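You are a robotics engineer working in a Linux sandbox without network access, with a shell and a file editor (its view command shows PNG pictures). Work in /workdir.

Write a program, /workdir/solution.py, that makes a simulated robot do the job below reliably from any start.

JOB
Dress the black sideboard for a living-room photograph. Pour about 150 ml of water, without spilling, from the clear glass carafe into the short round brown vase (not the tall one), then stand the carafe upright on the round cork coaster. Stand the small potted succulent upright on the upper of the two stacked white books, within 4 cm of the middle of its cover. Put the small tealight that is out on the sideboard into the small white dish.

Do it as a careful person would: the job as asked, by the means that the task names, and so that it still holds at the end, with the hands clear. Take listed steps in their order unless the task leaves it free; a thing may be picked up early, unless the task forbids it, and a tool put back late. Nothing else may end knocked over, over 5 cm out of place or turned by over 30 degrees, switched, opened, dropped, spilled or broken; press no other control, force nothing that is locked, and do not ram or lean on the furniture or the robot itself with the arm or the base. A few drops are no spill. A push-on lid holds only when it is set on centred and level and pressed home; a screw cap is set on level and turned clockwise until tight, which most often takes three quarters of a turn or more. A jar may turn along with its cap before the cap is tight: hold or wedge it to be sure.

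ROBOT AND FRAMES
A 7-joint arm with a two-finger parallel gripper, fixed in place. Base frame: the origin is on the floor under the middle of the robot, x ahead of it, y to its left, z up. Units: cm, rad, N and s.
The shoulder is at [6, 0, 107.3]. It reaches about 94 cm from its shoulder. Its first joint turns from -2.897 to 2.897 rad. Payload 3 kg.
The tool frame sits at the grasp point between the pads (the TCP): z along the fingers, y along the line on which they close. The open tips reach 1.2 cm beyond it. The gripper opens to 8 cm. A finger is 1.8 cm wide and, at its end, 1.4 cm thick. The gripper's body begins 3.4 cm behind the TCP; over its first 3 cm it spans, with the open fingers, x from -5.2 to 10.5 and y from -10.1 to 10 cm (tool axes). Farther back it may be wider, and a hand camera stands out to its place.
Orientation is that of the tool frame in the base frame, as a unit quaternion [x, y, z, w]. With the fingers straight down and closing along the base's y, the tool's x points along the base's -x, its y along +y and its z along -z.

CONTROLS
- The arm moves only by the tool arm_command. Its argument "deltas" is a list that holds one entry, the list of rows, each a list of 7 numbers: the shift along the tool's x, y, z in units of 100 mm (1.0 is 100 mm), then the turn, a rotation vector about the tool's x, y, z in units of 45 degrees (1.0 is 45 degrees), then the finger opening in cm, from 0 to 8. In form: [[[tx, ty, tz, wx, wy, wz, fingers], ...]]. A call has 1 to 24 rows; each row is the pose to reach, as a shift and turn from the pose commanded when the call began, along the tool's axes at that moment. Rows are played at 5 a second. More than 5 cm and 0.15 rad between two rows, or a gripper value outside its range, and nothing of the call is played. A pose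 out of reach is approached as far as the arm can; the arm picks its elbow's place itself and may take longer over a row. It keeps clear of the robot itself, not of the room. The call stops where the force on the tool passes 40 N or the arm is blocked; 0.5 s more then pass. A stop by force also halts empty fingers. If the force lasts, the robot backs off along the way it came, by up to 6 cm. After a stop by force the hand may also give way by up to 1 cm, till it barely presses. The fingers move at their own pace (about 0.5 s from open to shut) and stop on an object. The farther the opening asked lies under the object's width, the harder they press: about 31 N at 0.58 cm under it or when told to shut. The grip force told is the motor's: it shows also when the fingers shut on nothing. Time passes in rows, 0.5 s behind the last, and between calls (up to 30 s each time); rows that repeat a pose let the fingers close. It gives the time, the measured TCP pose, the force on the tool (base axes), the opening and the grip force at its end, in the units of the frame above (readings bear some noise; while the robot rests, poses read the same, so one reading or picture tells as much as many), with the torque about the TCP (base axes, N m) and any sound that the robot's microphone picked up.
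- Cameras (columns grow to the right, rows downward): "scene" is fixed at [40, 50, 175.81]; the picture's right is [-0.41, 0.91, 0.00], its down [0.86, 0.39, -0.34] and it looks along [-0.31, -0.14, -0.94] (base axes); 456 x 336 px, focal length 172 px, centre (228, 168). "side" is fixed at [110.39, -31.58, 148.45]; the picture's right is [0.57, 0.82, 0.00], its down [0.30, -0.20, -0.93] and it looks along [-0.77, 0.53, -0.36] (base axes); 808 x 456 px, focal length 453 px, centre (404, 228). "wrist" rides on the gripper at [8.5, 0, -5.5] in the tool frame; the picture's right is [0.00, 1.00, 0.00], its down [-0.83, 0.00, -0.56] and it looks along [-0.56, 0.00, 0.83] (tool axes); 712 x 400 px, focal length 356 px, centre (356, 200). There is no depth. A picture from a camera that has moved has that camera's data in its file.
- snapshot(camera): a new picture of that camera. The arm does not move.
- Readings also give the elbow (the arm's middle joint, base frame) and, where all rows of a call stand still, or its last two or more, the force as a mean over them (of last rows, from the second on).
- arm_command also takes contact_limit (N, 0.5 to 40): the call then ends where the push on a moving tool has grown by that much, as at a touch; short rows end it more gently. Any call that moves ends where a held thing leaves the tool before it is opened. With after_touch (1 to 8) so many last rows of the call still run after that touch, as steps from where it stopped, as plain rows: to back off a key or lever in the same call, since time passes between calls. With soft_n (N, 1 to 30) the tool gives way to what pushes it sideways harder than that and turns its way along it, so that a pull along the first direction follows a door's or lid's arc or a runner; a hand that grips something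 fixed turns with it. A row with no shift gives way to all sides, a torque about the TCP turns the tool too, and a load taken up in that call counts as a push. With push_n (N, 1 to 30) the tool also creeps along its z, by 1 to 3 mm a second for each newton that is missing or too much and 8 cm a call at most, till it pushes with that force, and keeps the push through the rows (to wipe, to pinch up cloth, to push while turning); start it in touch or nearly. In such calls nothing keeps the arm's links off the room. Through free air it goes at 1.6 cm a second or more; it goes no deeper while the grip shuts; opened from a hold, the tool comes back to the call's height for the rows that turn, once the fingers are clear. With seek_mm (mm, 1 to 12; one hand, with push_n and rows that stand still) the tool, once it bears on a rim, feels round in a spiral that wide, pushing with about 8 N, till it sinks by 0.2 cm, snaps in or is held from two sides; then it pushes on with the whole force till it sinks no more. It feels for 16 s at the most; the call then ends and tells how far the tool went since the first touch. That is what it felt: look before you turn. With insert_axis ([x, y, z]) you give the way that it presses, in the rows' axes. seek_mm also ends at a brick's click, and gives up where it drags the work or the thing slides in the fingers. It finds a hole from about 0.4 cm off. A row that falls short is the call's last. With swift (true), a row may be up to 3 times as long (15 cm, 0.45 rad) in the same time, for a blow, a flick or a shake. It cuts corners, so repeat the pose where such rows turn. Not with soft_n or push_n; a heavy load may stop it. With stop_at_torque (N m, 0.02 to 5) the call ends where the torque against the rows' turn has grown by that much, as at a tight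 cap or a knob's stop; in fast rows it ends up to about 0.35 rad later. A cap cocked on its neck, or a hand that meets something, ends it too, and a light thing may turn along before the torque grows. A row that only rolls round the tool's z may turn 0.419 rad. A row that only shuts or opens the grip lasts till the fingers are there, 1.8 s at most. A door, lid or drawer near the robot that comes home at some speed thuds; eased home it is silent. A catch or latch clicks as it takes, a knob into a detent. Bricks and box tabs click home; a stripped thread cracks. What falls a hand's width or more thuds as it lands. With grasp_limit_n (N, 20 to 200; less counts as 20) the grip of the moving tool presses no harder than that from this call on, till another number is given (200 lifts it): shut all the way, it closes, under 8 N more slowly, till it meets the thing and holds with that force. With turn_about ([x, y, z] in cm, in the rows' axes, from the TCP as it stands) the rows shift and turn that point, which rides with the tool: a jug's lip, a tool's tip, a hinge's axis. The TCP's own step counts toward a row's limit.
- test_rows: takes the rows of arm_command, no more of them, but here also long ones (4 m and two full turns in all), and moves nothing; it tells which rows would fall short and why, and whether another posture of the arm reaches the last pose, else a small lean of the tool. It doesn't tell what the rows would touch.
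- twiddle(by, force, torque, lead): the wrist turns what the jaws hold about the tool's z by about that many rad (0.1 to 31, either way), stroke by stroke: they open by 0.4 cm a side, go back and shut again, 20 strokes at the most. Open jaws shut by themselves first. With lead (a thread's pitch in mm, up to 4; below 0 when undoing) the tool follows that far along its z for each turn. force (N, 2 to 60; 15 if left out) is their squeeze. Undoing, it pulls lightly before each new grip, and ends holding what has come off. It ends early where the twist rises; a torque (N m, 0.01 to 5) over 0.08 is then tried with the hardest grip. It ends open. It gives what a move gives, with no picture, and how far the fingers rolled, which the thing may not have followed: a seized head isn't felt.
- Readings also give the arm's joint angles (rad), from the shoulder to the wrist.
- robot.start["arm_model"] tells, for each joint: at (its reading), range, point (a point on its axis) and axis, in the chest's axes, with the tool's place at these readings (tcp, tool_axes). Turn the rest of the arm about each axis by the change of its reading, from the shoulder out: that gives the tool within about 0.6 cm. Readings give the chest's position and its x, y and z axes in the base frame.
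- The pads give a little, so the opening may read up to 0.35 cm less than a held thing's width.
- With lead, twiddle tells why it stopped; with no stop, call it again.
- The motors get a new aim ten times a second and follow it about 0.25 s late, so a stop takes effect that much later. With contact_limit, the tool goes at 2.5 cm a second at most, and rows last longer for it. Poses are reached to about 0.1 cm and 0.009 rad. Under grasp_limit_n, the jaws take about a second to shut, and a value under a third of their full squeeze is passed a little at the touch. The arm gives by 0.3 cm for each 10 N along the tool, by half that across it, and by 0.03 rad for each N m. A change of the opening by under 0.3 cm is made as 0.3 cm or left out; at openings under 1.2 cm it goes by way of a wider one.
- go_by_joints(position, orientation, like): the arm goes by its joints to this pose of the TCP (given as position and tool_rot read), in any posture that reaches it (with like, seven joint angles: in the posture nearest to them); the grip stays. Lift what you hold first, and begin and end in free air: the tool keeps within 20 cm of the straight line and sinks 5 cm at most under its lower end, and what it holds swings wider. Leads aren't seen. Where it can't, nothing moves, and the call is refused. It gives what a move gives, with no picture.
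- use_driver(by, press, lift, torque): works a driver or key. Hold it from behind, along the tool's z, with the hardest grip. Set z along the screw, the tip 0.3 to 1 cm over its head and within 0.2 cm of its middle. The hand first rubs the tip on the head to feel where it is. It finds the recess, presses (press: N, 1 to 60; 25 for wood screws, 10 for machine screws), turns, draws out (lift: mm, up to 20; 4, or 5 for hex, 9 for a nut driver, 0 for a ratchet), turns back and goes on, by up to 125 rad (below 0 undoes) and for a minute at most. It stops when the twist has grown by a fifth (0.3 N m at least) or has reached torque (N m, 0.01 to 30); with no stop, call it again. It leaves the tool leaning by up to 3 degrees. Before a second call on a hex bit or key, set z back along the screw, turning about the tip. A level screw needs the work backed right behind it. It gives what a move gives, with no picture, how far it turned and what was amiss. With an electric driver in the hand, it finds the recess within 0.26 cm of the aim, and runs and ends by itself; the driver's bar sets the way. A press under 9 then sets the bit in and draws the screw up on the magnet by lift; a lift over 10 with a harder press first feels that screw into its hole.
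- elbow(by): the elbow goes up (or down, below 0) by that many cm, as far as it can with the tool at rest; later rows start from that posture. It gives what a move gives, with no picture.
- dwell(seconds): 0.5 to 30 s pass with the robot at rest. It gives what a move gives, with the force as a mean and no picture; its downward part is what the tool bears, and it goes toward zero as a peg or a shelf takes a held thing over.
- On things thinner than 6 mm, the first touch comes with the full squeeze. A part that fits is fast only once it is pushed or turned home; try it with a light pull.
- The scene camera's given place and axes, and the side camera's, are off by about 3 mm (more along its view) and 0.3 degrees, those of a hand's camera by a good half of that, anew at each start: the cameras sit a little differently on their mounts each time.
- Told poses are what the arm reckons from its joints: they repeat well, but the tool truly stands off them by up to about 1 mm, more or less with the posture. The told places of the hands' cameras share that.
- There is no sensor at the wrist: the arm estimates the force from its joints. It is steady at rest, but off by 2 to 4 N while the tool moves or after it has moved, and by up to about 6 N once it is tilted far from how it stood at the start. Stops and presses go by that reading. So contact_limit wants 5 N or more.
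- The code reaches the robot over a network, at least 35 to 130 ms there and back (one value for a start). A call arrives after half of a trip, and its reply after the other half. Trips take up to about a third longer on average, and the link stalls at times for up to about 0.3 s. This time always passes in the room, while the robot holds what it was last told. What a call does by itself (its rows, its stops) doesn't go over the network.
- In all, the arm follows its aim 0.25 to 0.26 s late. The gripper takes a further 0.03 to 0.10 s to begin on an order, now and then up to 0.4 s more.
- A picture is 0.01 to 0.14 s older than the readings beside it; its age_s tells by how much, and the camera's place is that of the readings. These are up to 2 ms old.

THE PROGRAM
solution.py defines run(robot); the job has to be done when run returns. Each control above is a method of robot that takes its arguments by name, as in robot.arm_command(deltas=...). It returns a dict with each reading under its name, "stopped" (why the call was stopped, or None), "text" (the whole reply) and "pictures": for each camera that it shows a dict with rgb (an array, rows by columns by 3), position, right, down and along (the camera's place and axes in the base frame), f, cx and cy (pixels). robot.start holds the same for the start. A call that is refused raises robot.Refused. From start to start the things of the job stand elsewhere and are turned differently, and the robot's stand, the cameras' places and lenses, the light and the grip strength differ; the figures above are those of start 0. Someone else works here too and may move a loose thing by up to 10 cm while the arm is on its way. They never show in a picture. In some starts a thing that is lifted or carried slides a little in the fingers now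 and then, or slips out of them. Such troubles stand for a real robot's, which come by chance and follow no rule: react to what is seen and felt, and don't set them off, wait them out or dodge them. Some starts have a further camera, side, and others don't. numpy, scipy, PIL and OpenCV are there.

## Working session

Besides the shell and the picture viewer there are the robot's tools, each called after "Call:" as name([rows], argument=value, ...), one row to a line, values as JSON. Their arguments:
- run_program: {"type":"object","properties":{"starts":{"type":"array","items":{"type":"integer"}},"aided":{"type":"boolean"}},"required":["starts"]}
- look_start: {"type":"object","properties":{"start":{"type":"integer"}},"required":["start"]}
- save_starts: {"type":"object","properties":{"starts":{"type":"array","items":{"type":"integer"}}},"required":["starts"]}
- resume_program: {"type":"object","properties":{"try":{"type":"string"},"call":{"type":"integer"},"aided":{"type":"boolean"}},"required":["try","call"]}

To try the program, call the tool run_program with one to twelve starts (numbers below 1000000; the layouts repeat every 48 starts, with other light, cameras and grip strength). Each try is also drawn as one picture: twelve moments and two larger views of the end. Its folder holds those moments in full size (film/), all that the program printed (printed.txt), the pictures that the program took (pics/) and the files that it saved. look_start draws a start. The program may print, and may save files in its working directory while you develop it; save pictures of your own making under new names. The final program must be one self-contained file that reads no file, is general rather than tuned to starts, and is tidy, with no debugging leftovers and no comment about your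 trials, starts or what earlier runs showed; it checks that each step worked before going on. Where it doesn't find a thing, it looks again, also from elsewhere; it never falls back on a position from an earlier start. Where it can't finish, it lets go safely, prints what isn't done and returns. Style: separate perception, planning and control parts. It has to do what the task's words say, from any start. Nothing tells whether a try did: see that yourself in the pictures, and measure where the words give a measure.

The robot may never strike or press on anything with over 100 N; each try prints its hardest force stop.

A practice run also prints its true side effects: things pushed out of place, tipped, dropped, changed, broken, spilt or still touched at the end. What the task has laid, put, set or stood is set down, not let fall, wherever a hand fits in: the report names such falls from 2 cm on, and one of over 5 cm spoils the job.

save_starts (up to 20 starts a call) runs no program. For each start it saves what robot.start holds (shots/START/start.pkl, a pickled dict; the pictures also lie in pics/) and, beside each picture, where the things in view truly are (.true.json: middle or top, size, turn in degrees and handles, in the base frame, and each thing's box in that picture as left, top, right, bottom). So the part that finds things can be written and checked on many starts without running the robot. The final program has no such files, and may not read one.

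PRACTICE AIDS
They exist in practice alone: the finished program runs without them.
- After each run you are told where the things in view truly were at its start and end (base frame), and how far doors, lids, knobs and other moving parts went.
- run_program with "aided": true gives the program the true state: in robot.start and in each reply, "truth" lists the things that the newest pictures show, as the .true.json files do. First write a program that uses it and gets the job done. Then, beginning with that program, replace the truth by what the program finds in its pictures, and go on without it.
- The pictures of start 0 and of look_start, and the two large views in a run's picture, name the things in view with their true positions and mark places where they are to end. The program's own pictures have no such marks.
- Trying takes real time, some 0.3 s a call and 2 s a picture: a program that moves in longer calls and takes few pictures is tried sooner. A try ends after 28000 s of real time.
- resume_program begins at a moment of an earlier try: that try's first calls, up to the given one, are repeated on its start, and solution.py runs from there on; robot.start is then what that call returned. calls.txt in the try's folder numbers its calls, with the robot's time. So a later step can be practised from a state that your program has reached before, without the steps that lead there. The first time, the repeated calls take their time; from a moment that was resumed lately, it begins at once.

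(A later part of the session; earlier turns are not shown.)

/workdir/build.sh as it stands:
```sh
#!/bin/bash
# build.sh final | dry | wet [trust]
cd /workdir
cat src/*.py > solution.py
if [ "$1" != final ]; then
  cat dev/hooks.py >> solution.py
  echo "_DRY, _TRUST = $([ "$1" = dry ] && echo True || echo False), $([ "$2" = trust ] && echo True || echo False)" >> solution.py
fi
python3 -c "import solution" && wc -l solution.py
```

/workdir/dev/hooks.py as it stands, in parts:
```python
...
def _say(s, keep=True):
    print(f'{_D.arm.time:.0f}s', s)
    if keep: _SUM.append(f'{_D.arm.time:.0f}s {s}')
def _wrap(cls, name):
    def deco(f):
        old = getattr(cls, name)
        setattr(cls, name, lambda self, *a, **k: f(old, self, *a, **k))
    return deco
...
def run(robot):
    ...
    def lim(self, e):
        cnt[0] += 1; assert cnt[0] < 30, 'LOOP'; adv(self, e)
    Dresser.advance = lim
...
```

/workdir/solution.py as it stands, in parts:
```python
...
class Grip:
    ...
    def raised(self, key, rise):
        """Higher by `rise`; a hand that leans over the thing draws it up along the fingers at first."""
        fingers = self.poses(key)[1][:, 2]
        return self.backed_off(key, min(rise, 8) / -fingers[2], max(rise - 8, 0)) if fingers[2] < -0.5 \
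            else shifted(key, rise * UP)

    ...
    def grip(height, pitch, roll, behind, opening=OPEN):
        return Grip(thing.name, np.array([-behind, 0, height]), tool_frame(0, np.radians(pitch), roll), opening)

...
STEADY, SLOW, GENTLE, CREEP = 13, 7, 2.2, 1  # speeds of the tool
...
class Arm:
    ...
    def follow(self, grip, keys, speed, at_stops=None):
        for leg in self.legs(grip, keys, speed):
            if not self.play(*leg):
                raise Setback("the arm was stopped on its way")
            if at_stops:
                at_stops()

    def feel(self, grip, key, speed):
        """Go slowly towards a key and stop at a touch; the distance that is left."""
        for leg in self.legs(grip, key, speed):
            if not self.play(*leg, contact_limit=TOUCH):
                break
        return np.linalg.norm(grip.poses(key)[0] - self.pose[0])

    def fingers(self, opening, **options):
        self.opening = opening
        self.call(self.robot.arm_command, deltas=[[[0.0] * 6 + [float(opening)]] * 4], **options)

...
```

```bash
cd /workdir && ./build.sh dry; sed -i "s/assert cnt\[0\] < 30/assert cnt[0] < 60/" solution.py; cat >> solution.py <<'E'
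ERRANDS, MOST_STEPS = ERRANDS[1:2], 50
_PLAN = [(f, v) for _ in range(12) for f in (20, 35) for v in (GENTLE, STEADY)]
np.random.default_rng(3).shuffle(_PLAN)
@_wrap(Dresser, 'close_on')
def _(old, self, grip, key, squeeze):
    old(self, grip, key, 20); arm = self.arm
    while _PLAN:
        f, v = _PLAN.pop()
        arm.grip = None; arm.fingers(8); arm.fingers(0, grasp_limit_n=f); arm.grip = grip
        print('CYCLE', f, v)
        try:
            arm.follow(grip, grip.raised(key, 4), v); arm.follow(grip, grip.raised(key, 1.2), SLOW); arm.feel(grip, key, GENTLE)
        except Dropped:
            print('CYCLESLIP', f, v); _say(f'slip {f} {v}'); raise
        arm.grip = None; arm.fingers(8); arm.feel(grip, key, GENTLE); arm.grip = grip
    arm.fingers(0, grasp_limit_n=20)
E
```

```text
1842 solution.py
```

Call:
run_program(starts=[144,147,148], aided=true)

```text
start 144: the program ran to its end; ended at 684 s after 503 calls; force stops 1, the hardest at 42 N; side effects: none; picture: runs/024_start144/film.png
truly, at the start (base frame, cm): carafe middle [38.4, 40.1, 110.8], turned -99.0 degrees; round vase middle [13.9, 85.9, 106.7], turned -103.0 degrees; coaster middle [54.4, 47.4, 98.5], turned 114.0 degrees; succulent middle [46.5, 22.6, 103.4], turned 59.0 degrees; travel guide middle [17.9, 53.2, 102.7], turned -41.0 degrees; tealight middle [66.3, -1.5, 99.0], turned 45.0 degrees; trinket dish middle [62.6, 34.0, 99.4], turned -136.0 degrees
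truly, at the end (base frame, cm): carafe middle [38.4, 40.1, 110.8], turned -99.0 degrees; round vase middle [13.9, 85.9, 106.7], turned -103.0 degrees; coaster middle [54.4, 47.4, 98.5], turned 114.0 degrees; succulent middle [17.6, 52.9, 109.4], turned 119.0 degrees; travel guide middle [17.9, 53.2, 102.7], turned -41.0 degrees; tealight middle [66.3, -1.5, 99.0], turned 45.0 degrees; trinket dish middle [62.6, 34.0, 99.4], turned -136.0 degrees
truly, parts that move: travel guide cover turns from 0 (shut) to 178 (open) degrees: -0 at the start, -0 to -0 on the way, -0 at the end; gardening book cover turns from 0 (shut) to 178 (open) degrees: -0 at the start, -0 to -0 on the way, -0 at the end; radio volume knob turns from 0 (shut) to 270 (open) degrees: 0 at the start, 0 to 0 on the way, 0 at the end; radio tuning knob turns from 0 (shut) to 270 (open) degrees: 0 at the start, 0 to 0 on the way, 0 at the end; top drawer slides from 0 (shut) to 300 (open) mm: 0 at the start, 0 to 0 on the way, 0 at the end
                                                                                                                                                                                                                                                                                                                                                                                                                                                                                                                                                                                                                                                                                                                                                                                                                                                                                                                                                                                                                                                                                                                                                                                                                                                                                                                                                                                                                            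                                                                                                                                                                                                                                                                                                                       20s go refused; 20s go refused; 28s go off; 236s slip 35 13; 236s ! take: the succulent slipped out of the fingers; 336s FORCE [-2.6, -1.6, 12.9] take; 338s FORCE [-2.9, -1.9, 13.0] take; 338s ! take: the arm was stopped on its way; 339s ! carry: the succulent slipped out of the fingers; 347s TRUE succulent [46.5, 22.5, 103.4]->[46.7, 23.2, 103.4]; 347s ! look_at: the succulent moved; 494s slip 20 13; 494s ! take: the succulent slipped out of the fingers; 502s TRUE succulent [46.7, 23.2, 103.4]->[46.6, 22.5, 103.4]; 618s FORCE [-1.0, -2.0, 15.8] take; 618s FORCE [0.6, -1.3, 13.8] take; 618s ! take: the arm was stopped on its way; 620s ! carry: the succulent slipped out of the fingers; 628s TRUE succulent [46.6, 22.5, 103.4]->[41.6, 22.3, 103.4]; 628s ! look_at: the succulent moved; 652s took w7.7 END 682s

start 147: the program ran to its end; ended at 744 s after 551 calls; force stops 0; side effects: none; picture: runs/024_start147/film.png
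truly, at the start (base frame, cm): carafe middle [30.8, 46.4, 110.8], turned 55.0 degrees; round vase middle [3.1, 79.8, 106.7], turned -35.0 degrees; coaster middle [53.0, 53.1, 98.5], turned 2.0 degrees; succulent middle [41.9, 27.2, 103.4], turned -153.0 degrees; travel guide middle [19.9, 64.7, 102.7], turned -41.0 degrees; tealight middle [63.6, 4.4, 99.0], turned -121.0 degrees; trinket dish middle [67.3, 40.1, 99.4], turned -101.0 degrees
truly, at the end (base frame, cm): carafe middle [30.8, 46.4, 110.8], turned 55.0 degrees; round vase middle [3.1, 79.8, 106.7], turned -35.0 degrees; coaster middle [53.0, 53.1, 98.5], turned 2.0 degrees; succulent middle [19.6, 64.5, 109.4], turned -63.0 degrees; travel guide middle [19.9, 64.7, 102.7], turned -41.0 degrees; tealight middle [63.6, 4.4, 99.0], turned -121.0 degrees; trinket dish middle [67.3, 40.1, 99.4], turned -101.0 degrees
truly, parts that move: travel guide cover turns from 0 (shut) to 178 (open) degrees: -0 at the start, -0 to -0 on the way, -0 at the end; gardening book cover turns from 0 (shut) to 178 (open) degrees: -0 at the start, -0 to -0 on the way, -0 at the end; radio volume knob turns from 0 (shut) to 270 (open) degrees: 0 at the start, 0 to 0 on the way, 0 at the end; radio tuning knob turns from 0 (shut) to 270 (open) degrees: 0 at the start, 0 to 0 on the way, 0 at the end; top drawer slides from 0 (shut) to 300 (open) mm: 0 at the start, 0 to 0 on the way, 0 at the end
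                                                                                                                                                                                                                                                                                                                                                                                                                                                                                                                                                                                                                                                                                                                                                                                                                                                                                                                                                                                                                                                                                                                                                                                                                                                                                                                                                                                                                                                                                                                                                                                                   24s go refused; 24s go refused; 24s go refused; 24s go refused; 24s go refused; 60s TRUE succulent [41.9, 27.2, 103.4]->[49.6, 24.7, 103.4]; 60s ! take: the succulent is not where it was; 114s slip 20 2.2; 114s ! take: the succulent slipped out of the fingers; 122s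 TRUE succulent [49.6, 24.7, 103.4]->[50.1, 23.0, 103.4]; 241s slip 20 13; 241s ! take: the succulent slipped out of the fingers; 249s TRUE succulent [50.1, 23.0, 103.4]->[51.1, 23.4, 103.4]; 283s FORCE [-4.9, -2.2, 17.8] take; 283s slip 35 2.2; 283s ! take: the succulent slipped out of the fingers; 317s slip 20 2.2; 317s ! take: the succulent slipped out of the fingers; 325s TRUE succulent [51.1, 23.3, 103.4]->[50.4, 22.6, 103.4]; 378s slip 35 13; 378s ! take: the succulent slipped out of the fingers; 386s TRUE succulent [50.4, 22.6, 103.4]->[51.4, 23.4, 103.4]; 495s ! take: the arm was stopped on its way; 496s ! carry: the succulent slipped out of the fingers; 705s took w7.71 END 743s

start 148: the program ran to its end; ended at 717 s after 506 calls; force stops 0; side effects: none; picture: runs/024_start148/film.png
truly, at the start (base frame, cm): carafe middle [35.8, 28.8, 110.8], turned -133.0 degrees; round vase middle [24.1, 78.4, 106.7], turned 47.0 degrees; coaster middle [51.2, 43.7, 98.5], turned -23.0 degrees; succulent middle [51.2, 18.2, 103.4], turned 57.0 degrees; travel guide middle [26.8, 50.7, 102.7], turned -41.0 degrees; tealight middle [72.5, 2.0, 99.0], turned -153.0 degrees; trinket dish middle [64.6, 8.6, 99.4], turned -129.0 degrees
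truly, at the end (base frame, cm): carafe middle [35.8, 28.8, 110.8], turned -133.0 degrees; round vase middle [24.1, 78.4, 106.7], turned 47.0 degrees; coaster middle [51.2, 43.7, 98.5], turned -23.0 degrees; succulent middle [26.4, 50.7, 109.4], turned 59.0 degrees; travel guide middle [26.8, 50.7, 102.7], turned -41.0 degrees; tealight middle [72.5, 2.0, 99.0], turned -153.0 degrees; trinket dish middle [64.6, 8.6, 99.4], turned -129.0 degrees
truly, parts that move: radio volume knob turns from 0 (shut) to 270 (open) degrees: 0 at the start, 0 to 0 on the way, 0 at the end; radio tuning knob turns from 0 (shut) to 270 (open) degrees: 0 at the start, 0 to 0 on the way, 0 at the end; travel guide cover turns from 0 (shut) to 178 (open) degrees: -0 at the start, -0 to -0 on the way, -0 at the end; gardening book cover turns from 0 (shut) to 178 (open) degrees: -0 at the start, -0 to -0 on the way, -0 at the end
                                                                                                                                                                                                                                                                                                                                                                                                                                                                                                                                                                                                                                                                                                                                                                                                                                                                                                                                                                                                                                                                                                                                                                                                                                                                                                                                                                                                                                                                                                                                 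                                                                                                                                                                                                                                                 293s ! take: the arm was stopped on its way; 295s ! carry: the succulent slipped out of the fingers; 304s TRUE succulent [51.2, 18.2, 103.4]->[52.7, 21.7, 103.4]; 304s ! look_at: the succulent moved; 328s FORCE [-1.9, -4.1, 10.2] take; 330s FORCE [-0.5, -4.0, 12.3] take; 330s slip 35 2.2; 330s ! take: the succulent slipped out of the fingers; 338s TRUE succulent [52.7, 21.7, 103.4]->[52.5, 21.5, 103.4]; 351s TRUE succulent [52.5, 21.5, 103.4]->[49.4, 17.4, 103.4]; 351s ! take: the succulent is not where it was; 437s slip 35 13; 437s ! take: the succulent slipped out of the fingers; 445s TRUE succulent [49.4, 17.4, 103.4]->[49.7, 17.2, 103.4]; 644s took w7.72; 650s ! carry: the succulent slipped out of the fingers; 658s ! look_at: the succulent moved; 680s took w7.72 END 715s
```

```bash
cd /workdir && cp v/final_v1.py solution.py; cat runs/024_*/printed.txt | grep "^CYCLE" | sort | uniq -c
```

```text
     36 CYCLE 20 13
     36 CYCLE 20 2.2
     36 CYCLE 35 13
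     36 CYCLE 35 2.2
      2 CYCLESLIP 20 13
      2 CYCLESLIP 20 2.2
      3 CYCLESLIP 35 13
      2 CYCLESLIP 35 2.2
```

```bash
cd /workdir && wc -l src/*.py && cat build.sh && cat src/a_head.py && cat src/d_ctrl.py
```

```text
  201 src/a_head.py
  476 src/b_perc.py
  504 src/c_plan.py
  556 src/d_ctrl.py
 1737 total
#!/bin/bash
# build.sh final | dry | wet [trust]
cd /workdir
cat src/*.py > solution.py
if [ "$1" != final ]; then
  cat dev/hooks.py >> solution.py
  echo "_DRY, _TRUST = $([ "$1" = dry ] && echo True || echo False), $([ "$2" = trust ] && echo True || echo False)" >> solution.py
fi
python3 -c "import solution" && wc -l solution.py
"""Dress the sideboard: water the round vase, then place the carafe, the succulent and the tealight.

The file has four parts: geometry and known shapes, perception (pictures to places),
planning (places to collision-free paths) and control (paths to robot calls, with checks).
Units are cm, rad, N and s, in the robot's base frame unless said otherwise.
"""
from contextlib import suppress
from dataclasses import dataclass, field, replace
from functools import cached_property

import cv2
import numpy as np
from scipy.ndimage import map_coordinates
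from scipy.spatial.transform import Rotation, Slerp

# ======================================================================================
# Geometry and known shapes
# ======================================================================================

UP = np.array([0.0, 0.0, 1.0])
TOP = 98.2                              # height of the sideboard's top
BOARD_HALF = np.array([76.5, 20.8])     # half its length and depth
OPEN = 8.0                              # widest finger opening
CAMERA_AT = np.array([8.57, 0.0, -5.4])  # wrist camera, in the tool frame
CAMERA_TILT = np.radians(34.2)


def unit(v):
    v = np.asarray(v, float)
    return v / np.linalg.norm(v, axis=-1, keepdims=True)


def heading(angle):
    return np.stack([np.cos(angle), np.sin(angle), np.zeros(np.shape(angle))], -1)


def bearing(v):
    return np.arctan2(v[1], v[0])


def wrap(angle, period=2 * np.pi):
    return (angle + period / 2) % period - period / 2


def turn(rotvec):
    return Rotation.from_rotvec(rotvec).as_matrix()


def rotvec_of(matrix):
    return Rotation.from_matrix(matrix).as_rotvec()


def tool_frame(yaw, pitch, roll=0.0):
    """Fingers along `yaw` and pitched down by `pitch`; at roll 0 the camera is on top."""
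    z = heading(yaw) * np.cos(pitch) - UP * np.sin(pitch)
    x = heading(yaw) * np.sin(pitch) + UP * np.cos(pitch)
    return np.column_stack([x, np.cross(z, x), z]) @ turn(UP * roll)


def ring(radius, z, n=48):
    return radius * heading(np.linspace(0, 2 * np.pi, n, endpoint=False)) + z * UP


def rectangle(half_x, half_y, z, per_side=1):
    corners = np.array([[half_x, half_y, z], [-half_x, half_y, z], [-half_x, -half_y, z], [half_x, -half_y, z]])
    return np.vstack([np.linspace(a, b, per_side, endpoint=False) for a, b in zip(corners, np.roll(corners, -1, 0))])


def grid(half_x, half_y, step):
    nx, ny = int(half_x / step + 1e-6), int(half_y / step + 1e-6)
    x, y = np.meshgrid(np.arange(-nx, nx + 1) * step, np.arange(-ny, ny + 1) * step)
    return np.column_stack([x.ravel(), y.ravel(), np.zeros(x.size)])


@dataclass(frozen=True, eq=False)
class Shape:
    """A kind of thing, with its origin in the middle of its foot."""
    loops: list          # level cross-sections, from the foot up
    colour: str          # key of COLOURS
    inside: np.ndarray   # points that show that colour
    outside: np.ndarray  # points close by that should not
    profile: np.ndarray = None  # (height, radius) pairs of a round thing
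    boxes: tuple = ()    # parts of a square thing: middle x and y, half length, half depth, top, bottom
    rim: bool = True     # whether the top loop shows as an edge
    brim: tuple = ()     # radius and height of a ring whose near side shows as an edge
    panels: tuple = ()   # sharp outlines on the front, which stand in for a soft silhouette
    seat: float = 0.0    # height at which another thing stands on it
    edges_needed: tuple = (0.42, 0.3)  # least edge score of a sighting where the colour is missing, and where it agrees

    @property
    def height(self):
        return max(box[4] for box in self.boxes) if self.boxes else self.profile[-1, 0]

    @property
    def radius(self):
        return self.boxes[0][3] if self.boxes else self.profile[:, 1].max()

    @property
    def reach(self):
        return np.hypot(*self.boxes[0][2:4]) if self.boxes else self.radius


def round_shape(profile, colour, inside, outside, **details):
    def spots(rings):
        return np.vstack([ring(r, z, 12) for z, r in rings])
    return Shape([ring(r, z) for z, r in profile], colour, spots(inside), spots(outside),
                 profile=np.array(profile, float), **details)


def square_shape(half_x, half_y, z0, z1, colour, **details):
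    inside = np.vstack([rectangle(half_x - d, half_y - d, z1, 6) for d in (1.2, 3.0)])
    return Shape([rectangle(half_x, half_y, z) for z in (z0, z1)], colour, inside,
                 rectangle(half_x + 2.5, half_y + 2.5, z1, 6), **details)


def panel(x0, x1, y, z0, z1):
    return np.array([[x0, y, z0], [x1, y, z0], [x1, y, z1], [x0, y, z1]])


SHAPES = {
    "radio": square_shape(12.8, 4.0, 0.8, 15.3, "cream",
                          boxes=((0, 0, 13, 4.3, 15.8), (0, 1, 10, 2, 19.2), (7.7, -5, 3.8, 0.9, 6.7, 3.9)),
                          panels=(panel(-11.1, 2.0, -4.3, 2.8, 13.6), panel(4.2, 10.7, -4.3, 10.0, 12.9))),
    "books": square_shape(11.0, 8.6, 3.0, 6.0, "white", seat=6.0,
                          boxes=((0, 0, 11.2, 8.8, 6.0), (0, 0, 12.7, 9.8, 3.0))),
    "succulent": round_shape([(0, 3.2), (0.6, 3.55), (3, 4.0), (5.3, 4.2), (6.5, 4.1), (8.2, 3.1), (10.5, 1.2)],
                             "leaf", [(8.0, 2.6), (9.0, 1.3)], [(8.0, 5.5)], rim=False, brim=(3.9, 6.6),
                             edges_needed=(0.45, 0.26)),
    "vase": round_shape([(0, 6.2), (1.3, 7.2), (2.5, 7.8), (8.4, 7.85), (10, 7.4), (14.3, 4), (15.7, 3.5), (17.1, 3.8)],
                        "brown", [(4, 6.5), (8, 6.5), (7, 3), (13, 3.5)], [(6, 11)], edges_needed=(0.3, 0.3)),
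    "tall vase": round_shape([(0, 4.3), (2.5, 6.0), (13, 6.0), (15, 5.5), (21.3, 2.7), (24, 2.85)],
                             "dark brown", [(3, 4.5), (8, 4.5), (13, 4.5), (20, 2)], [(6, 9)]),
    "carafe": round_shape([(0.6, 5.4), (8.2, 5.5), (19.6, 3.3), (22, 3.5), (25.2, 4.05)],
                          "glass", [(2, 4.2), (5, 4.5), (10, 4), (16, 2.8)], [(1, 8)], edges_needed=(0.3, 0.3)),
    "dish": round_shape([(0, 3.2), (2.4, 5.5)], "white", [(2.3, 4.6), (2, 2.5)], [(2.0, 7.2)], seat=0.8),
    "coaster": round_shape([(0, 5.0), (0.6, 5.0)], "cork", [(0.6, 4.1), (0.6, 2)], [(0.6, 6.3)], seat=0.6),
    "tealight": round_shape([(1.3, 1.9), (1.6, 1.9)], "white", [(1.5, 1.1)], [(1.5, 3.2)]),
}
GOES_ON = {"carafe": "coaster", "succulent": "books", "tealight": "dish"}


@dataclass(frozen=True, eq=False)
class Thing:
    name: str
    foot: np.ndarray
    yaw: float = 0.0
    quality: float = 0.0

    @property
    def shape(self):
        return SHAPES[self.name]

    @property
    def seat(self):
        return self.foot + self.shape.seat * UP

    def place(self, points):
        return points @ turn(UP * self.yaw).T + self.foot

    @property
    def loops(self):
        return [self.place(loop) for loop in self.shape.loops]

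    def distance(self, points):
        """Signed distance from points to the thing's surface."""
        local = points - self.foot
        if self.shape.boxes:
            local = local @ turn(UP * self.yaw)
            return np.min([box_distance(local - [x, y, 0], *size) for x, y, *size in self.shape.boxes], axis=0)
        r, z = np.hypot(local[..., 0], local[..., 1]), local[..., 2]
        profile = self.shape.profile
        outline = np.vstack([profile, [profile[-1, 0], 0]])
        nearest = np.full(r.shape, np.inf)
        for (z0, r0), (dz, dr) in zip(outline, np.diff(outline, axis=0)):
            s = np.clip(((z - z0) * dz + (r - r0) * dr) / (dz * dz + dr * dr), 0, 1)
            nearest = np.minimum(nearest, (z - z0 - s * dz) ** 2 + (r - r0 - s * dr) ** 2)
        within = r < np.interp(z, profile[:, 0], profile[:, 1], right=0)
        return np.sqrt(nearest) * np.where(within, -1, 1)


def box_distance(local, half_x, half_y, top, bottom=-np.inf):
    """Signed distance to an upright box."""
    x, y, z = np.moveaxis(local, -1, 0)
    excess = np.stack([np.abs(x) - half_x, np.abs(y) - half_y, np.maximum(z - top, bottom - z)], -1)
    return np.linalg.norm(np.maximum(excess, 0), axis=-1) + np.minimum(excess.max(-1), 0)


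@dataclass(frozen=True, eq=False)
class Board:
    """The sideboard's top: local x runs along it, local y towards the wall behind it."""
    middle: np.ndarray
    yaw: float

    def place(self, points):
        return points @ turn(UP * self.yaw).T + self.middle

    def local(self, points):
        return (points - self.middle) @ turn(UP * self.yaw)

    def holds(self, points, margin=0.0):
        return (np.abs(self.local(points)[..., :2]) < BOARD_HALF - margin).all(-1)


# ======================================================================================
# Control
# ======================================================================================

WATER = 150.0                                # ml to pour
STEADY, SLOW, GENTLE, CREEP = 13, 7, 2.2, 1  # speeds of the tool
TOUCH = 6.0                                  # the force that counts as a touch
SURVEY_BEARINGS = np.radians([-40, 3, 47, 90])
MOST_STEPS = 24                              # for one errand, with all repeats


@dataclass(frozen=True)
class Errand:
    """A thing that has to be set on its support."""
    name: str
    leeway: float     # how far off the middle it may be aimed
    tolerance: float  # how far off the middle it may end
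    squeeze: float    # the hardest grip that it gets

    @property
    def support(self):
        return GOES_ON[self.name]


ERRANDS = (Errand("carafe", 0.4, 1.8, 200), Errand("succulent", 1.5, 3.0, 35), Errand("tealight", 0.8, 3.0, 20))


class Setback(Exception):
    """A step did not go as planned; it may be tried again."""


class Dropped(Setback):
    """The held thing has left the fingers."""


class Arm:
    """The arm and its gripper, driven by poses in the base frame."""

    def __init__(self, robot):
        self.robot, self.kinematics = robot, Kinematics(robot.start)
        self.opening = OPEN  # as commanded
        self.grip = None     # on the thing that is held
        self.read(robot.start)

    @property
    def key(self):
        return self.grip.key_at(*self.pose)

    def read(self, reply):
        self.pose = np.array(reply["position"], float), Rotation.from_quat(reply["tool_rot"]).as_matrix()
        self.joints = np.array(reply["joint angles"], float)
        self.width, self.time = reply["width"], reply["time_s"]

    def call(self, control, **arguments):
        reply = control(**arguments)
        self.read(reply)
        if self.grip and self.width < 0.5 * HELD_WIDTHS[self.grip.name][0]:
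            raise Dropped(f"the {self.grip.name} slipped out of the fingers")
        return reply

    def go(self, posture):
        """Go by the joints; whether the posture was reached."""
        position, frame = self.kinematics.chain(posture)[:2]
        try:
            reply = self.call(self.robot.go_by_joints, position=position[0].tolist(), like=posture.tolist(),
                              orientation=Rotation.from_matrix(frame[0]).as_quat().tolist())
        except self.robot.Refused:
            return False
        if reply["stopped"]:
            raise Setback("the arm was stopped on its way")
        return np.abs(self.joints - posture).max() < 0.25

    def is_at(self, posture):
        """Whether the tool is where the posture has it; the arm may have put its elbow a little differently."""
        return np.linalg.norm(self.kinematics.chain(posture)[0] - self.pose[0]) < 1.5 \
            and np.abs(self.joints - posture).max() < 0.55

    def play(self, positions, frames, **options):
        """One call through the poses; whether it got to the last one."""
        position, frame = self.pose
        rows = np.column_stack([(positions - position) @ frame / 10, rotvec_of(frame.T @ frames) / (np.pi / 4),
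                                np.full(len(positions), self.opening)])
        if self.call(self.robot.arm_command, deltas=[rows.tolist()], **options)["stopped"]:
            self.wait(0.5)
            return False
        return np.linalg.norm(self.pose[0] - positions[-1]) < 1.5 \
            and np.linalg.norm(rotvec_of(self.pose[1].T @ frames[-1])) < 0.08

    def legs(self, grip, keys, speed):
        positions, frames = grip.poses(np.atleast_2d(keys))
        return legs(np.vstack([self.pose[0], positions]), np.vstack([self.pose[1][None], frames]), speed)

    def follow(self, grip, keys, speed, at_stops=None):
        for leg in self.legs(grip, keys, speed):
            if not self.play(*leg):
                raise Setback("the arm was stopped on its way")
            if at_stops:
                at_stops()

    def feel(self, grip, key, speed):
        """Go slowly towards a key and stop at a touch; the distance that is left."""
        for leg in self.legs(grip, key, speed):
            if not self.play(*leg, contact_limit=TOUCH):
                break
        return np.linalg.norm(grip.poses(key)[0] - self.pose[0])

    def fingers(self, opening, **options):
        self.opening = opening
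        self.call(self.robot.arm_command, deltas=[[[0.0] * 6 + [float(opening)]] * 4], **options)

    def wait(self, seconds):
        return self.call(self.robot.dwell, seconds=seconds)

    def weigh(self):
        """A moment and the mean force on the tool then."""
        force = self.wait(0.5)["mean force"]
        return self.time - 0.25, force

    def let_go(self):
        """Open the fingers a little, if they are shut."""
        grip, self.grip = self.grip, None
        if not self.opening:
            self.fingers(min(max(self.width, HELD_WIDTHS[grip.name][0] if grip else 4.4) + 1.0, OPEN))

    def shift(self, by, speed):
        self.follow(Grip("hand", *self.pose), np.r_[by, 0, 0], speed)

    def draw_back(self):
        self.let_go()
        self.shift(-3 * self.pose[1][:, 2], GENTLE)
        self.shift(-5 * self.pose[1][:, 2], SLOW)


class Scene:
    """Where things stand, kept up to date from the cameras."""

    def __init__(self, arm):
        self.arm, self.board = arm, None
        self.things = {}    # by name, each where it was last seen or left
        self.known = set()  # names of those that were found there at the last look for them
        self.camera_shift = wrist_camera_shift(arm.robot.start["pictures"]["wrist"])

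    @property
    def standing(self):
        return [thing for thing in self.things.values() if not self.arm.grip or thing.name != self.arm.grip.name]

    def view(self, camera):
        """A new picture, without the parts of it that the robot and its load hide."""
        arm = self.arm
< truncated lines 368-450 >
...()   # names of things that slipped out; they are taken again even if they fell into place

    def planner(self, headroom=0.0):
        return Planner(self.arm.kinematics, Room(self.scene.board, self.scene.standing, headroom), self.random)

    @property
    def here(self):
        return Route(self.arm.grip, self.arm.joints, self.arm.joints, self.arm.key)

    # ----- looking round

    def travel(self, planner, goal):
        """Take the empty hand to a posture, with a look at each stop; whether there was a way."""
        for _ in range(5):
            for posture in planner.travel(self.arm.joints, goal):
                on_course = self.arm.go(posture)
                self.scene.watch(self.scene.views())
                if not on_course:
                    break
            if self.arm.is_at(goal):
                return True
        return False

    def survey(self):
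        """Sweep round high above the sideboard and find it and all that is on it."""
        scene, views = self.scene, []
        for offset in np.radians([0, -22, -66]):
            views.append(scene.view("scene"))
            for direction in sorted(SURVEY_BEARINGS, reverse=bool(self.arm.joints[0] > SURVEY_BEARINGS.mean())):
                self.arm.go(overlook(self.arm.kinematics, direction + offset))
                views.append(scene.view("wrist"))
            scene.board = find_board(views)
            if scene.board:
                break
        else:
            raise Setback("the sideboard was not found")
        for view in views:
            view.balance(scene.board)
        for name in SHAPES:
            scene.search(name, views)
        for name in SHAPES:
            if not scene.shown_whole(name, views) and not self.attempt(self.seek, name):
                self.attempt(self.seek, name)

    def look_at(self, point, name):
        """Bring the wrist camera to bear on a point, keeping above all that has not been found yet."""
        missing = SHAPES.keys() - self.scene.things
        planner = self.planner(headroom=max((SHAPES[other].height for other in missing), default=0.0))
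        return any(self.travel(planner, posture) for posture in planner.viewpoints(point, self.arm.joints, name)[:3])

    def seek(self, name):
        """Go and look for a thing: where it was last, from two sides; on its support; then all along the sideboard."""
        scene = self.scene
        guesses = [scene.things[name]] * 2 if name in scene.things else []
        if guesses and GOES_ON.get(name) in scene.things:
            guesses.append(Thing(name, scene.things[GOES_ON[name]].seat))
        for guess in guesses:
            if self.look_at(guess.foot + guess.shape.height / 2 * UP, name) \
                    and scene.locate(guess, scene.view("wrist"), 18):
                return True
        return any(self.look_at(scene.board.place(np.array([along, 0, 0])), name)
                   and scene.search(name, [scene.view("wrist")])
                   for along in np.linspace(1, -1, 5) * (BOARD_HALF[0] - 15))

    # ----- taking, carrying and setting down

    def take(self, errand):
        arm, planner, planned = self.arm, self.planner(), self.scene.things[errand.name]
        route = planner.handle(planned, arm.joints, lambda routes: self.onward(planner, routes, errand))
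        if not route or not self.travel(planner, route.first):
            self.scene.known -= {errand.name, *self.needs(errand)}
            raise Setback(f"there is no free way to the {errand.name}")
        grip, grasp = route.grip, route.stages["take"][-1]
        arm.fingers(grip.opening)

        def aim():
            thing = self.scene.confirm(planned, self.scene.views())
            twist = wrap(thing.yaw - grasp[3], np.pi / 4) if errand.name == "succulent" else 0
            return np.r_[thing.foot, grasp[3] + twist, 0]

        arm.follow(grip, grip.backed_off(aim(), 6), STEADY)
        key = aim()
        if arm.feel(grip, grip.backed_off(key, 3), GENTLE) > 0.5:
            raise Setback(f"the fingers met something short of the {errand.name}")
        self.close_on(grip, self.aim_at_neck(key) if errand.name == "carafe" else aim(), errand.squeeze)

    def neck_offset(self, pose):
        """How far the carafe's neck is from between the fingers at a pose, judged by its rim; or None."""
        slide = rim_slide(self.scene.view("wrist"), *pose, CARAFE_GRIP, self.random)
        return slide and pose[1] @ CARAFE_GRIP.slid(*slide).in_tool(CARAFE_GRIP.point)

    def aim_at_neck(self, key):
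        offset = self.neck_offset(CARAFE_GRIP.poses(key))
        if offset is None or np.linalg.norm(offset) > 1.5:
            self.scene.known.discard("carafe")
            raise Setback("the carafe is not where it was")
        return shifted(key, offset)

    def close_on(self, grip, key, squeeze):
        arm = self.arm
        self.scene.known.discard(grip.name)
        left = arm.feel(grip, key, 0.8 * GENTLE)
        if left > 0.5 and grip.name == "succulent":
            # A finger has come down on the rosette's base; a light squeeze higher up centres the plant.
            arm.follow(grip, grip.backed_off(key, left + 0.2), GENTLE)
            self.scene.confirm(self.scene.things[grip.name], self.scene.views())
            self.scene.known.discard(grip.name)
            arm.fingers(0, grasp_limit_n=squeeze)
            arm.fingers(grip.opening)
            left = arm.feel(grip, key, CREEP)
        if left > 0.5:
            raise Setback(f"the fingers met something short of the {grip.name}")
        arm.fingers(0, grasp_limit_n=squeeze)
        narrowest, widest = HELD_WIDTHS[grip.name]
        if not narrowest < arm.width < widest:
            raise Setback(f"the grip on the {grip.name} is not sound")
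        arm.grip = grip

    def look_past_load(self):
        """A new wrist view; a carafe that has slid in the fingers is allowed for from now on."""
        arm, view = self.arm, self.scene.view("wrist")
        slide = arm.grip.name == "carafe" and rim_slide(view, *arm.pose, CARAFE_GRIP, self.random)
        if slide:
            arm.grip = CARAFE_GRIP.slid(*slide)
        return view

    def fit_to_pour(self):
        return self.arm.width < HELD_WIDTHS["carafe"][1] \
            and np.linalg.norm(self.arm.grip.point - CARAFE_GRIP.point) < 1.3

    def carry(self, way, look):
        """Rise, swing across and sink along a way, with a look at each stop."""
        def check():
            self.scene.watch([look(), self.scene.view("scene")])

        for keys, speed in ((way[:3], SLOW), (way[3:-3], STEADY), (way[-3:], SLOW)):
            if np.abs(keys[:, :3] - self.arm.key[:3]).max() > 0.5 or speed == STEADY:
                self.arm.follow(self.arm.grip, keys, speed, check)

    def put(self, way, end, support):
        arm = self.arm
        self.carry(way, self.look_past_load)
        if support in ("coaster", "dish"):  # of the books, too few edges show past the load to fix their place
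            end = shifted(end, self.scene.drift(support, self.scene.view("wrist")))
        if arm.feel(arm.grip, arm.grip.raised(end, 1.5), GENTLE) < 0.5:
            arm.feel(arm.grip, shifted(end, (0.1 if support == "dish" else -1.5) * UP), CREEP)
        if support == "dish":
            arm.shift(0.35 * UP, CREEP)  # room for the fingers to open inside the dish's sloping wall
        if arm.key[2] < end[2] - 1.3:
            self.scene.known.discard(support)
            raise Setback(f"nothing bears the {arm.grip.name}")
        self.release()

    def let_go(self):
        """Open the fingers and note where they leave their load."""
        name, key = self.arm.grip.name, self.arm.key
        self.scene.things[name] = Thing(name, seated(name, key[None, :3], self.scene.standing)[0], key[3])
        self.arm.let_go()

    def release(self):
        """Leave the load. The carafe's neck nearly fills the open fingers, so they are centred on its waist first."""
        arm, name = self.arm, self.arm.grip.name
        self.let_go()
        for _ in range(4 if name == "carafe" else 0):
            offset, fingers = self.neck_offset(arm.pose), arm.pose[1][:, 2]
            if offset is None or np.linalg.norm(np.cross(offset * [1, 1, 0.5], fingers)) < 0.25:
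                break
            arm.shift(offset - (offset @ fingers) * fingers, GENTLE)
        arm.draw_back()

    # ----- pouring

    def pour(self, way, yaw, side):
        arm, vase = self.arm, self.scene.things["vase"]
        upright, looking, _ = pour_stations(vase, yaw, side)

        def check_grip():
            if not self.fit_to_pour():
                raise Setback("the carafe slid in the fingers")

        def look():
            view = self.look_past_load()
            check_grip()
            return view

        def check_mouth():
            check_grip()
            if not mouth_in_view(vase, self.scene.view("wrist")):
                raise Setback("the vase's mouth is not under the carafe's lip")

        self.carry(way, look)
        arm.follow(arm.grip, spread((upright, looking), (8,)), STEADY)
        vase = self.scene.confirm(vase, [look(), self.scene.view("scene")])
        ready = pour_stations(vase, yaw, side)[-1]
        arm.follow(arm.grip, spread((looking, ready), (6,)), SLOW)
        try:
            look()
            self.measure_out(lambda tilt: pour_key(vase, yaw, side, tilt), check_mouth)
        finally:
            arm.follow(arm.grip, np.vstack([ready, spread((ready, looking, upright), (6, 8))]), STEADY)

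    def measure_out(self, key_for, check):
        """Tilt step by step, weighing between the steps, till enough has run out; then tilt back."""
        arm, tilt, before = self.arm, READY_TILT, self.poured
        arm.follow(arm.grip, key_for(tilt), SLOW)
        gauge, wanted = PourGauge(arm.time, np.degrees(abs(arm.key[4])), self.random), WATER - before
        try:
            while not self.emptied:
                gauge.weighed(*arm.weigh())
                self.poured = before + gauge.poured(0.9)
                if gauge.samples == 1:
                    check()
                elif gauge.poured(1.4) > wanted:
                    break
                elif gauge.settled() and gauge.poured(6) < wanted:
                    tilt += np.radians(np.clip((wanted + 12 - gauge.poured(1000)) / gauge.per_degree, 0.6, 1.6))
                    arm.follow(arm.grip, key_for(tilt), STEADY)
                    gauge.tilted(arm.time, np.degrees(abs(arm.key[4])))
                    self.emptied = tilt > LAST_TILT
        finally:
            arm.follow(arm.grip, [key_for(angle) for angle in np.linspace(tilt, READY_TILT, 5)[1:]], 1.6 * STEADY)
            arm.wait(1.0)

    # ----- the job

    def wants_water(self, errand):
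        return errand.name == "carafe" and self.poured < 0.88 * WATER and not self.emptied

    def done(self, errand):
        return self.scene.in_place(errand) and not self.wants_water(errand) and errand.name not in self.fallen

    def needs(self, errand):
        return [errand.support] + ["vase"] * int(self.wants_water(errand))

    def onward(self, planner, routes, errand):
        """The routes continued through all that is left to do with the thing in hand."""
        if self.wants_water(errand):
            routes = planner.pour(routes, self.scene.things["vase"])
        return planner.put(routes, self.scene.things[errand.support].seat, errand.support, errand.leeway)

    def go_on_with_load(self, errand):
        """Pour or set down; where that cannot be done, the thing is set aside, to be taken anew."""
        ready = self.scene.known.issuperset(self.needs(errand)) and (not self.wants_water(errand) or self.fit_to_pour())
        routes = self.onward(self.planner(), [self.here], errand) if ready else []
        if not routes:
            self.set_aside()
        elif self.wants_water(errand):
            self.pour(*routes[0].stages["pour"])
        else:
            self.put(*routes[0].stages["put"])

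    def set_aside(self):
        routes = self.planner().put_anywhere(self.here)
        if not routes:
            raise Setback(f"there is no free way for the {self.arm.grip.name}")
        self.put(*routes[0].stages["put"])

    def advance(self, errand):
        """Do the step that comes next."""
        missing = [name for name in self.needs(errand) + [errand.name] if name not in self.scene.known]
        if self.arm.grip:
            self.go_on_with_load(errand)
        elif not missing:
            self.fallen.discard(errand.name)
            self.take(errand)
        elif not self.seek(missing[0]):
            raise Setback(f"the {missing[0]} was not found")

    def attempt(self, step, *arguments):
        """Do a step; whatever goes wrong in it, get the hand free again. Tells whether the step went well."""
        try:
            step(*arguments)
            return True
        except Exception as setback:
            print(f"Setback: {setback}.")
            with suppress(Setback, self.arm.robot.Refused):
                if isinstance(setback, Dropped):
                    self.fallen.add(self.arm.grip.name)
                    self.let_go()
                if not self.arm.grip and self.scene.board and self.planner().free_gap(self.arm.joints) < 3:
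                    self.arm.draw_back()
            return False

    def run_errand(self, errand):
        for _ in range(MOST_STEPS):
            if self.done(errand):
                return
            self.attempt(self.advance, errand)
        if self.arm.grip and not self.attempt(self.set_aside):
            self.attempt(self.lower_and_release)

    def lower_and_release(self):
        arm = self.arm
        if arm.grip:
            arm.feel(arm.grip, np.r_[arm.key[:2], TOP - 1, arm.key[3], 0], GENTLE)
            self.release()

    def stand_back(self):
        """Take the hand clear, and check from there that everything is still in its place."""
        direction = np.clip(bearing(self.scene.board.middle), *SURVEY_BEARINGS[[0, -1]])
        self.travel(self.planner(), overlook(self.arm.kinematics, direction))
        self.scene.watch(self.scene.views())

    def dress(self):
        if any(self.attempt(self.survey) for _ in range(2)):
            for _ in range(2):
                for errand in ERRANDS:
                    self.run_errand(errand)
                if self.attempt(self.stand_back) and not self.shortcomings():
                    break

    def shortcomings(self):
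        little = [f"only {self.poured:.0f} ml of water are poured"] if self.poured < 0.88 * WATER else []
        return little + [f"the {errand.name} is not seen on the {errand.support}"
                         for errand in ERRANDS if not self.scene.in_place(errand)]


def run(robot):
    dresser = Dresser(robot)
    dresser.dress()
    shortcomings = dresser.shortcomings()
    print("Not done: " + "; ".join(shortcomings) + "." if shortcomings
          else f"Done, with about {dresser.poured:.0f} ml poured.")
```

```bash
cd /workdir && sed -n 135,245p src/d_ctrl.py; cat ed.py
```

```text
class Scene:
    """Where things stand, kept up to date from the cameras."""

    def __init__(self, arm):
        self.arm, self.board = arm, None
        self.things = {}    # by name, each where it was last seen or left
        self.known = set()  # names of those that were found there at the last look for them
        self.camera_shift = wrist_camera_shift(arm.robot.start["pictures"]["wrist"])

    @property
    def standing(self):
        return [thing for thing in self.things.values() if not self.arm.grip or thing.name != self.arm.grip.name]

    def view(self, camera):
        """A new picture, without the parts of it that the robot and its load hide."""
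        arm = self.arm
        picture = arm.robot.snapshot(camera=camera)["pictures"][camera]
        if camera == "wrist":
            view = View(picture, self.camera_shift, arm.width)
        else:
            view = View(picture)
            centres, radii = arm.kinematics.balls(arm.joints)
            view.cover_balls(centres[0], radii)
            view.cover_balls(*carried(np.vstack([HAND_BALLS, finger_balls(arm.width)]), *arm.pose))
        if arm.grip:
            position, frame = arm.pose
            loops = [position + arm.grip.in_tool(loop) @ frame.T for loop in SHAPES[arm.grip.name].loops]
            for pair in zip(loops, loops[1:]):
                view.cover(np.vstack(pair))
        if self.board:
            view.balance(self.board)
        return view

    def views(self):
        return [self.view("wrist"), self.view("scene")]

    def record(self, name, found, views):
        self.known.discard(name)
        if not found:
            return None
        self.known.add(name)
        self.things[name] = align_with_leaves(found, views) if name == "succulent" else found
        return self.things[name]

    def search(self, name, views):
        """Look for a thing all over the sideboard."""
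        return self.record(name, find_anywhere(name, views, self.board, self.standing), views)

    def shown_whole(self, name, views):
        """Whether a thing has been found, and one of the wrist camera's views shows nearly all of it."""
        finder = Finder(name, [view for view in views if view.on_wrist], self.standing)
        return name in self.known and finder.visibility(self.things[name]) > 0.88

    def locate(self, guess, view, radius=12):
        """Look for a thing around a place."""
        return self.record(guess.name, find_near(guess, [view], self.board, self.standing, radius), [view])

    def watch(self, views, but=None):
        """Check that everything in view is still in its place."""
        moved = []
        for thing in self.standing:
            new = thing.name != but and find_moved(thing, views, self.board, self.standing)
            if new:
                moved.append(self.record(thing.name, new, views).name)
        if moved:
            raise Setback(f"the {' and the '.join(moved)} moved")

    def confirm(self, planned, views):
        """A thing's exact place, provided that everything still is where a plan expects it."""
        thing = self.locate(planned, views[0])
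        if not thing or np.linalg.norm(thing.foot - planned.foot) > 1.5:
            raise Setback(f"the {planned.name} is not where it was")
        self.watch(views, but=planned.name)
        return thing

    def drift(self, name, view):
        """How far off its recorded place a close picture shows a round thing; zero if it is not seen well."""
        thing = self.things[name]
        fit = Finder(name, [view], self.standing).refine(thing, 1.2, 0.06)
        if fit.quality > 0.5:
            self.things[name] = fit
        return self.things[name].foot - thing.foot

    def in_place(self, errand):
        if not self.known >= {errand.name, errand.support}:
            return False
        return np.linalg.norm((self.things[errand.name].foot - self.things[errand.support].foot)[:2]) < errand.tolerance


class Dresser:
    """Does the job step by step and checks each step."""

    def __init__(self, robot):
        self.random = np.random.default_rng(0)
        self.arm = Arm(robot)
        self.scene = Scene(self.arm)
        self.poured = 0.0
        self.emptied = False  # whether the carafe has been tilted all the way
        self.fallen = set()   # names of things that slipped out; they are taken again even if they fell into place

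    def planner(self, headroom=0.0):
        return Planner(self.arm.kinematics, Room(self.scene.board, self.scene.standing, headroom), self.random)

    @property
    def here(self):
        return Route(self.arm.grip, self.arm.joints, self.arm.joints, self.arm.key)

    # ----- looking round

    def travel(self, planner, goal):
def sub(f,a,b):
    s=open(f).read(); assert s.count(a)==1,(f,a,s.count(a)); open(f,'w').write(s.replace(a,b))
def between(f,a,b,new):
    s=open(f).read(); i=s.index(a); j=s.index(b,i) if b else len(s); open(f,'w').write(s[:i]+new+s[j:])
A,B,C,D='src/a_head.py','src/b_perc.py','src/c_plan.py','src/d_ctrl.py'
```

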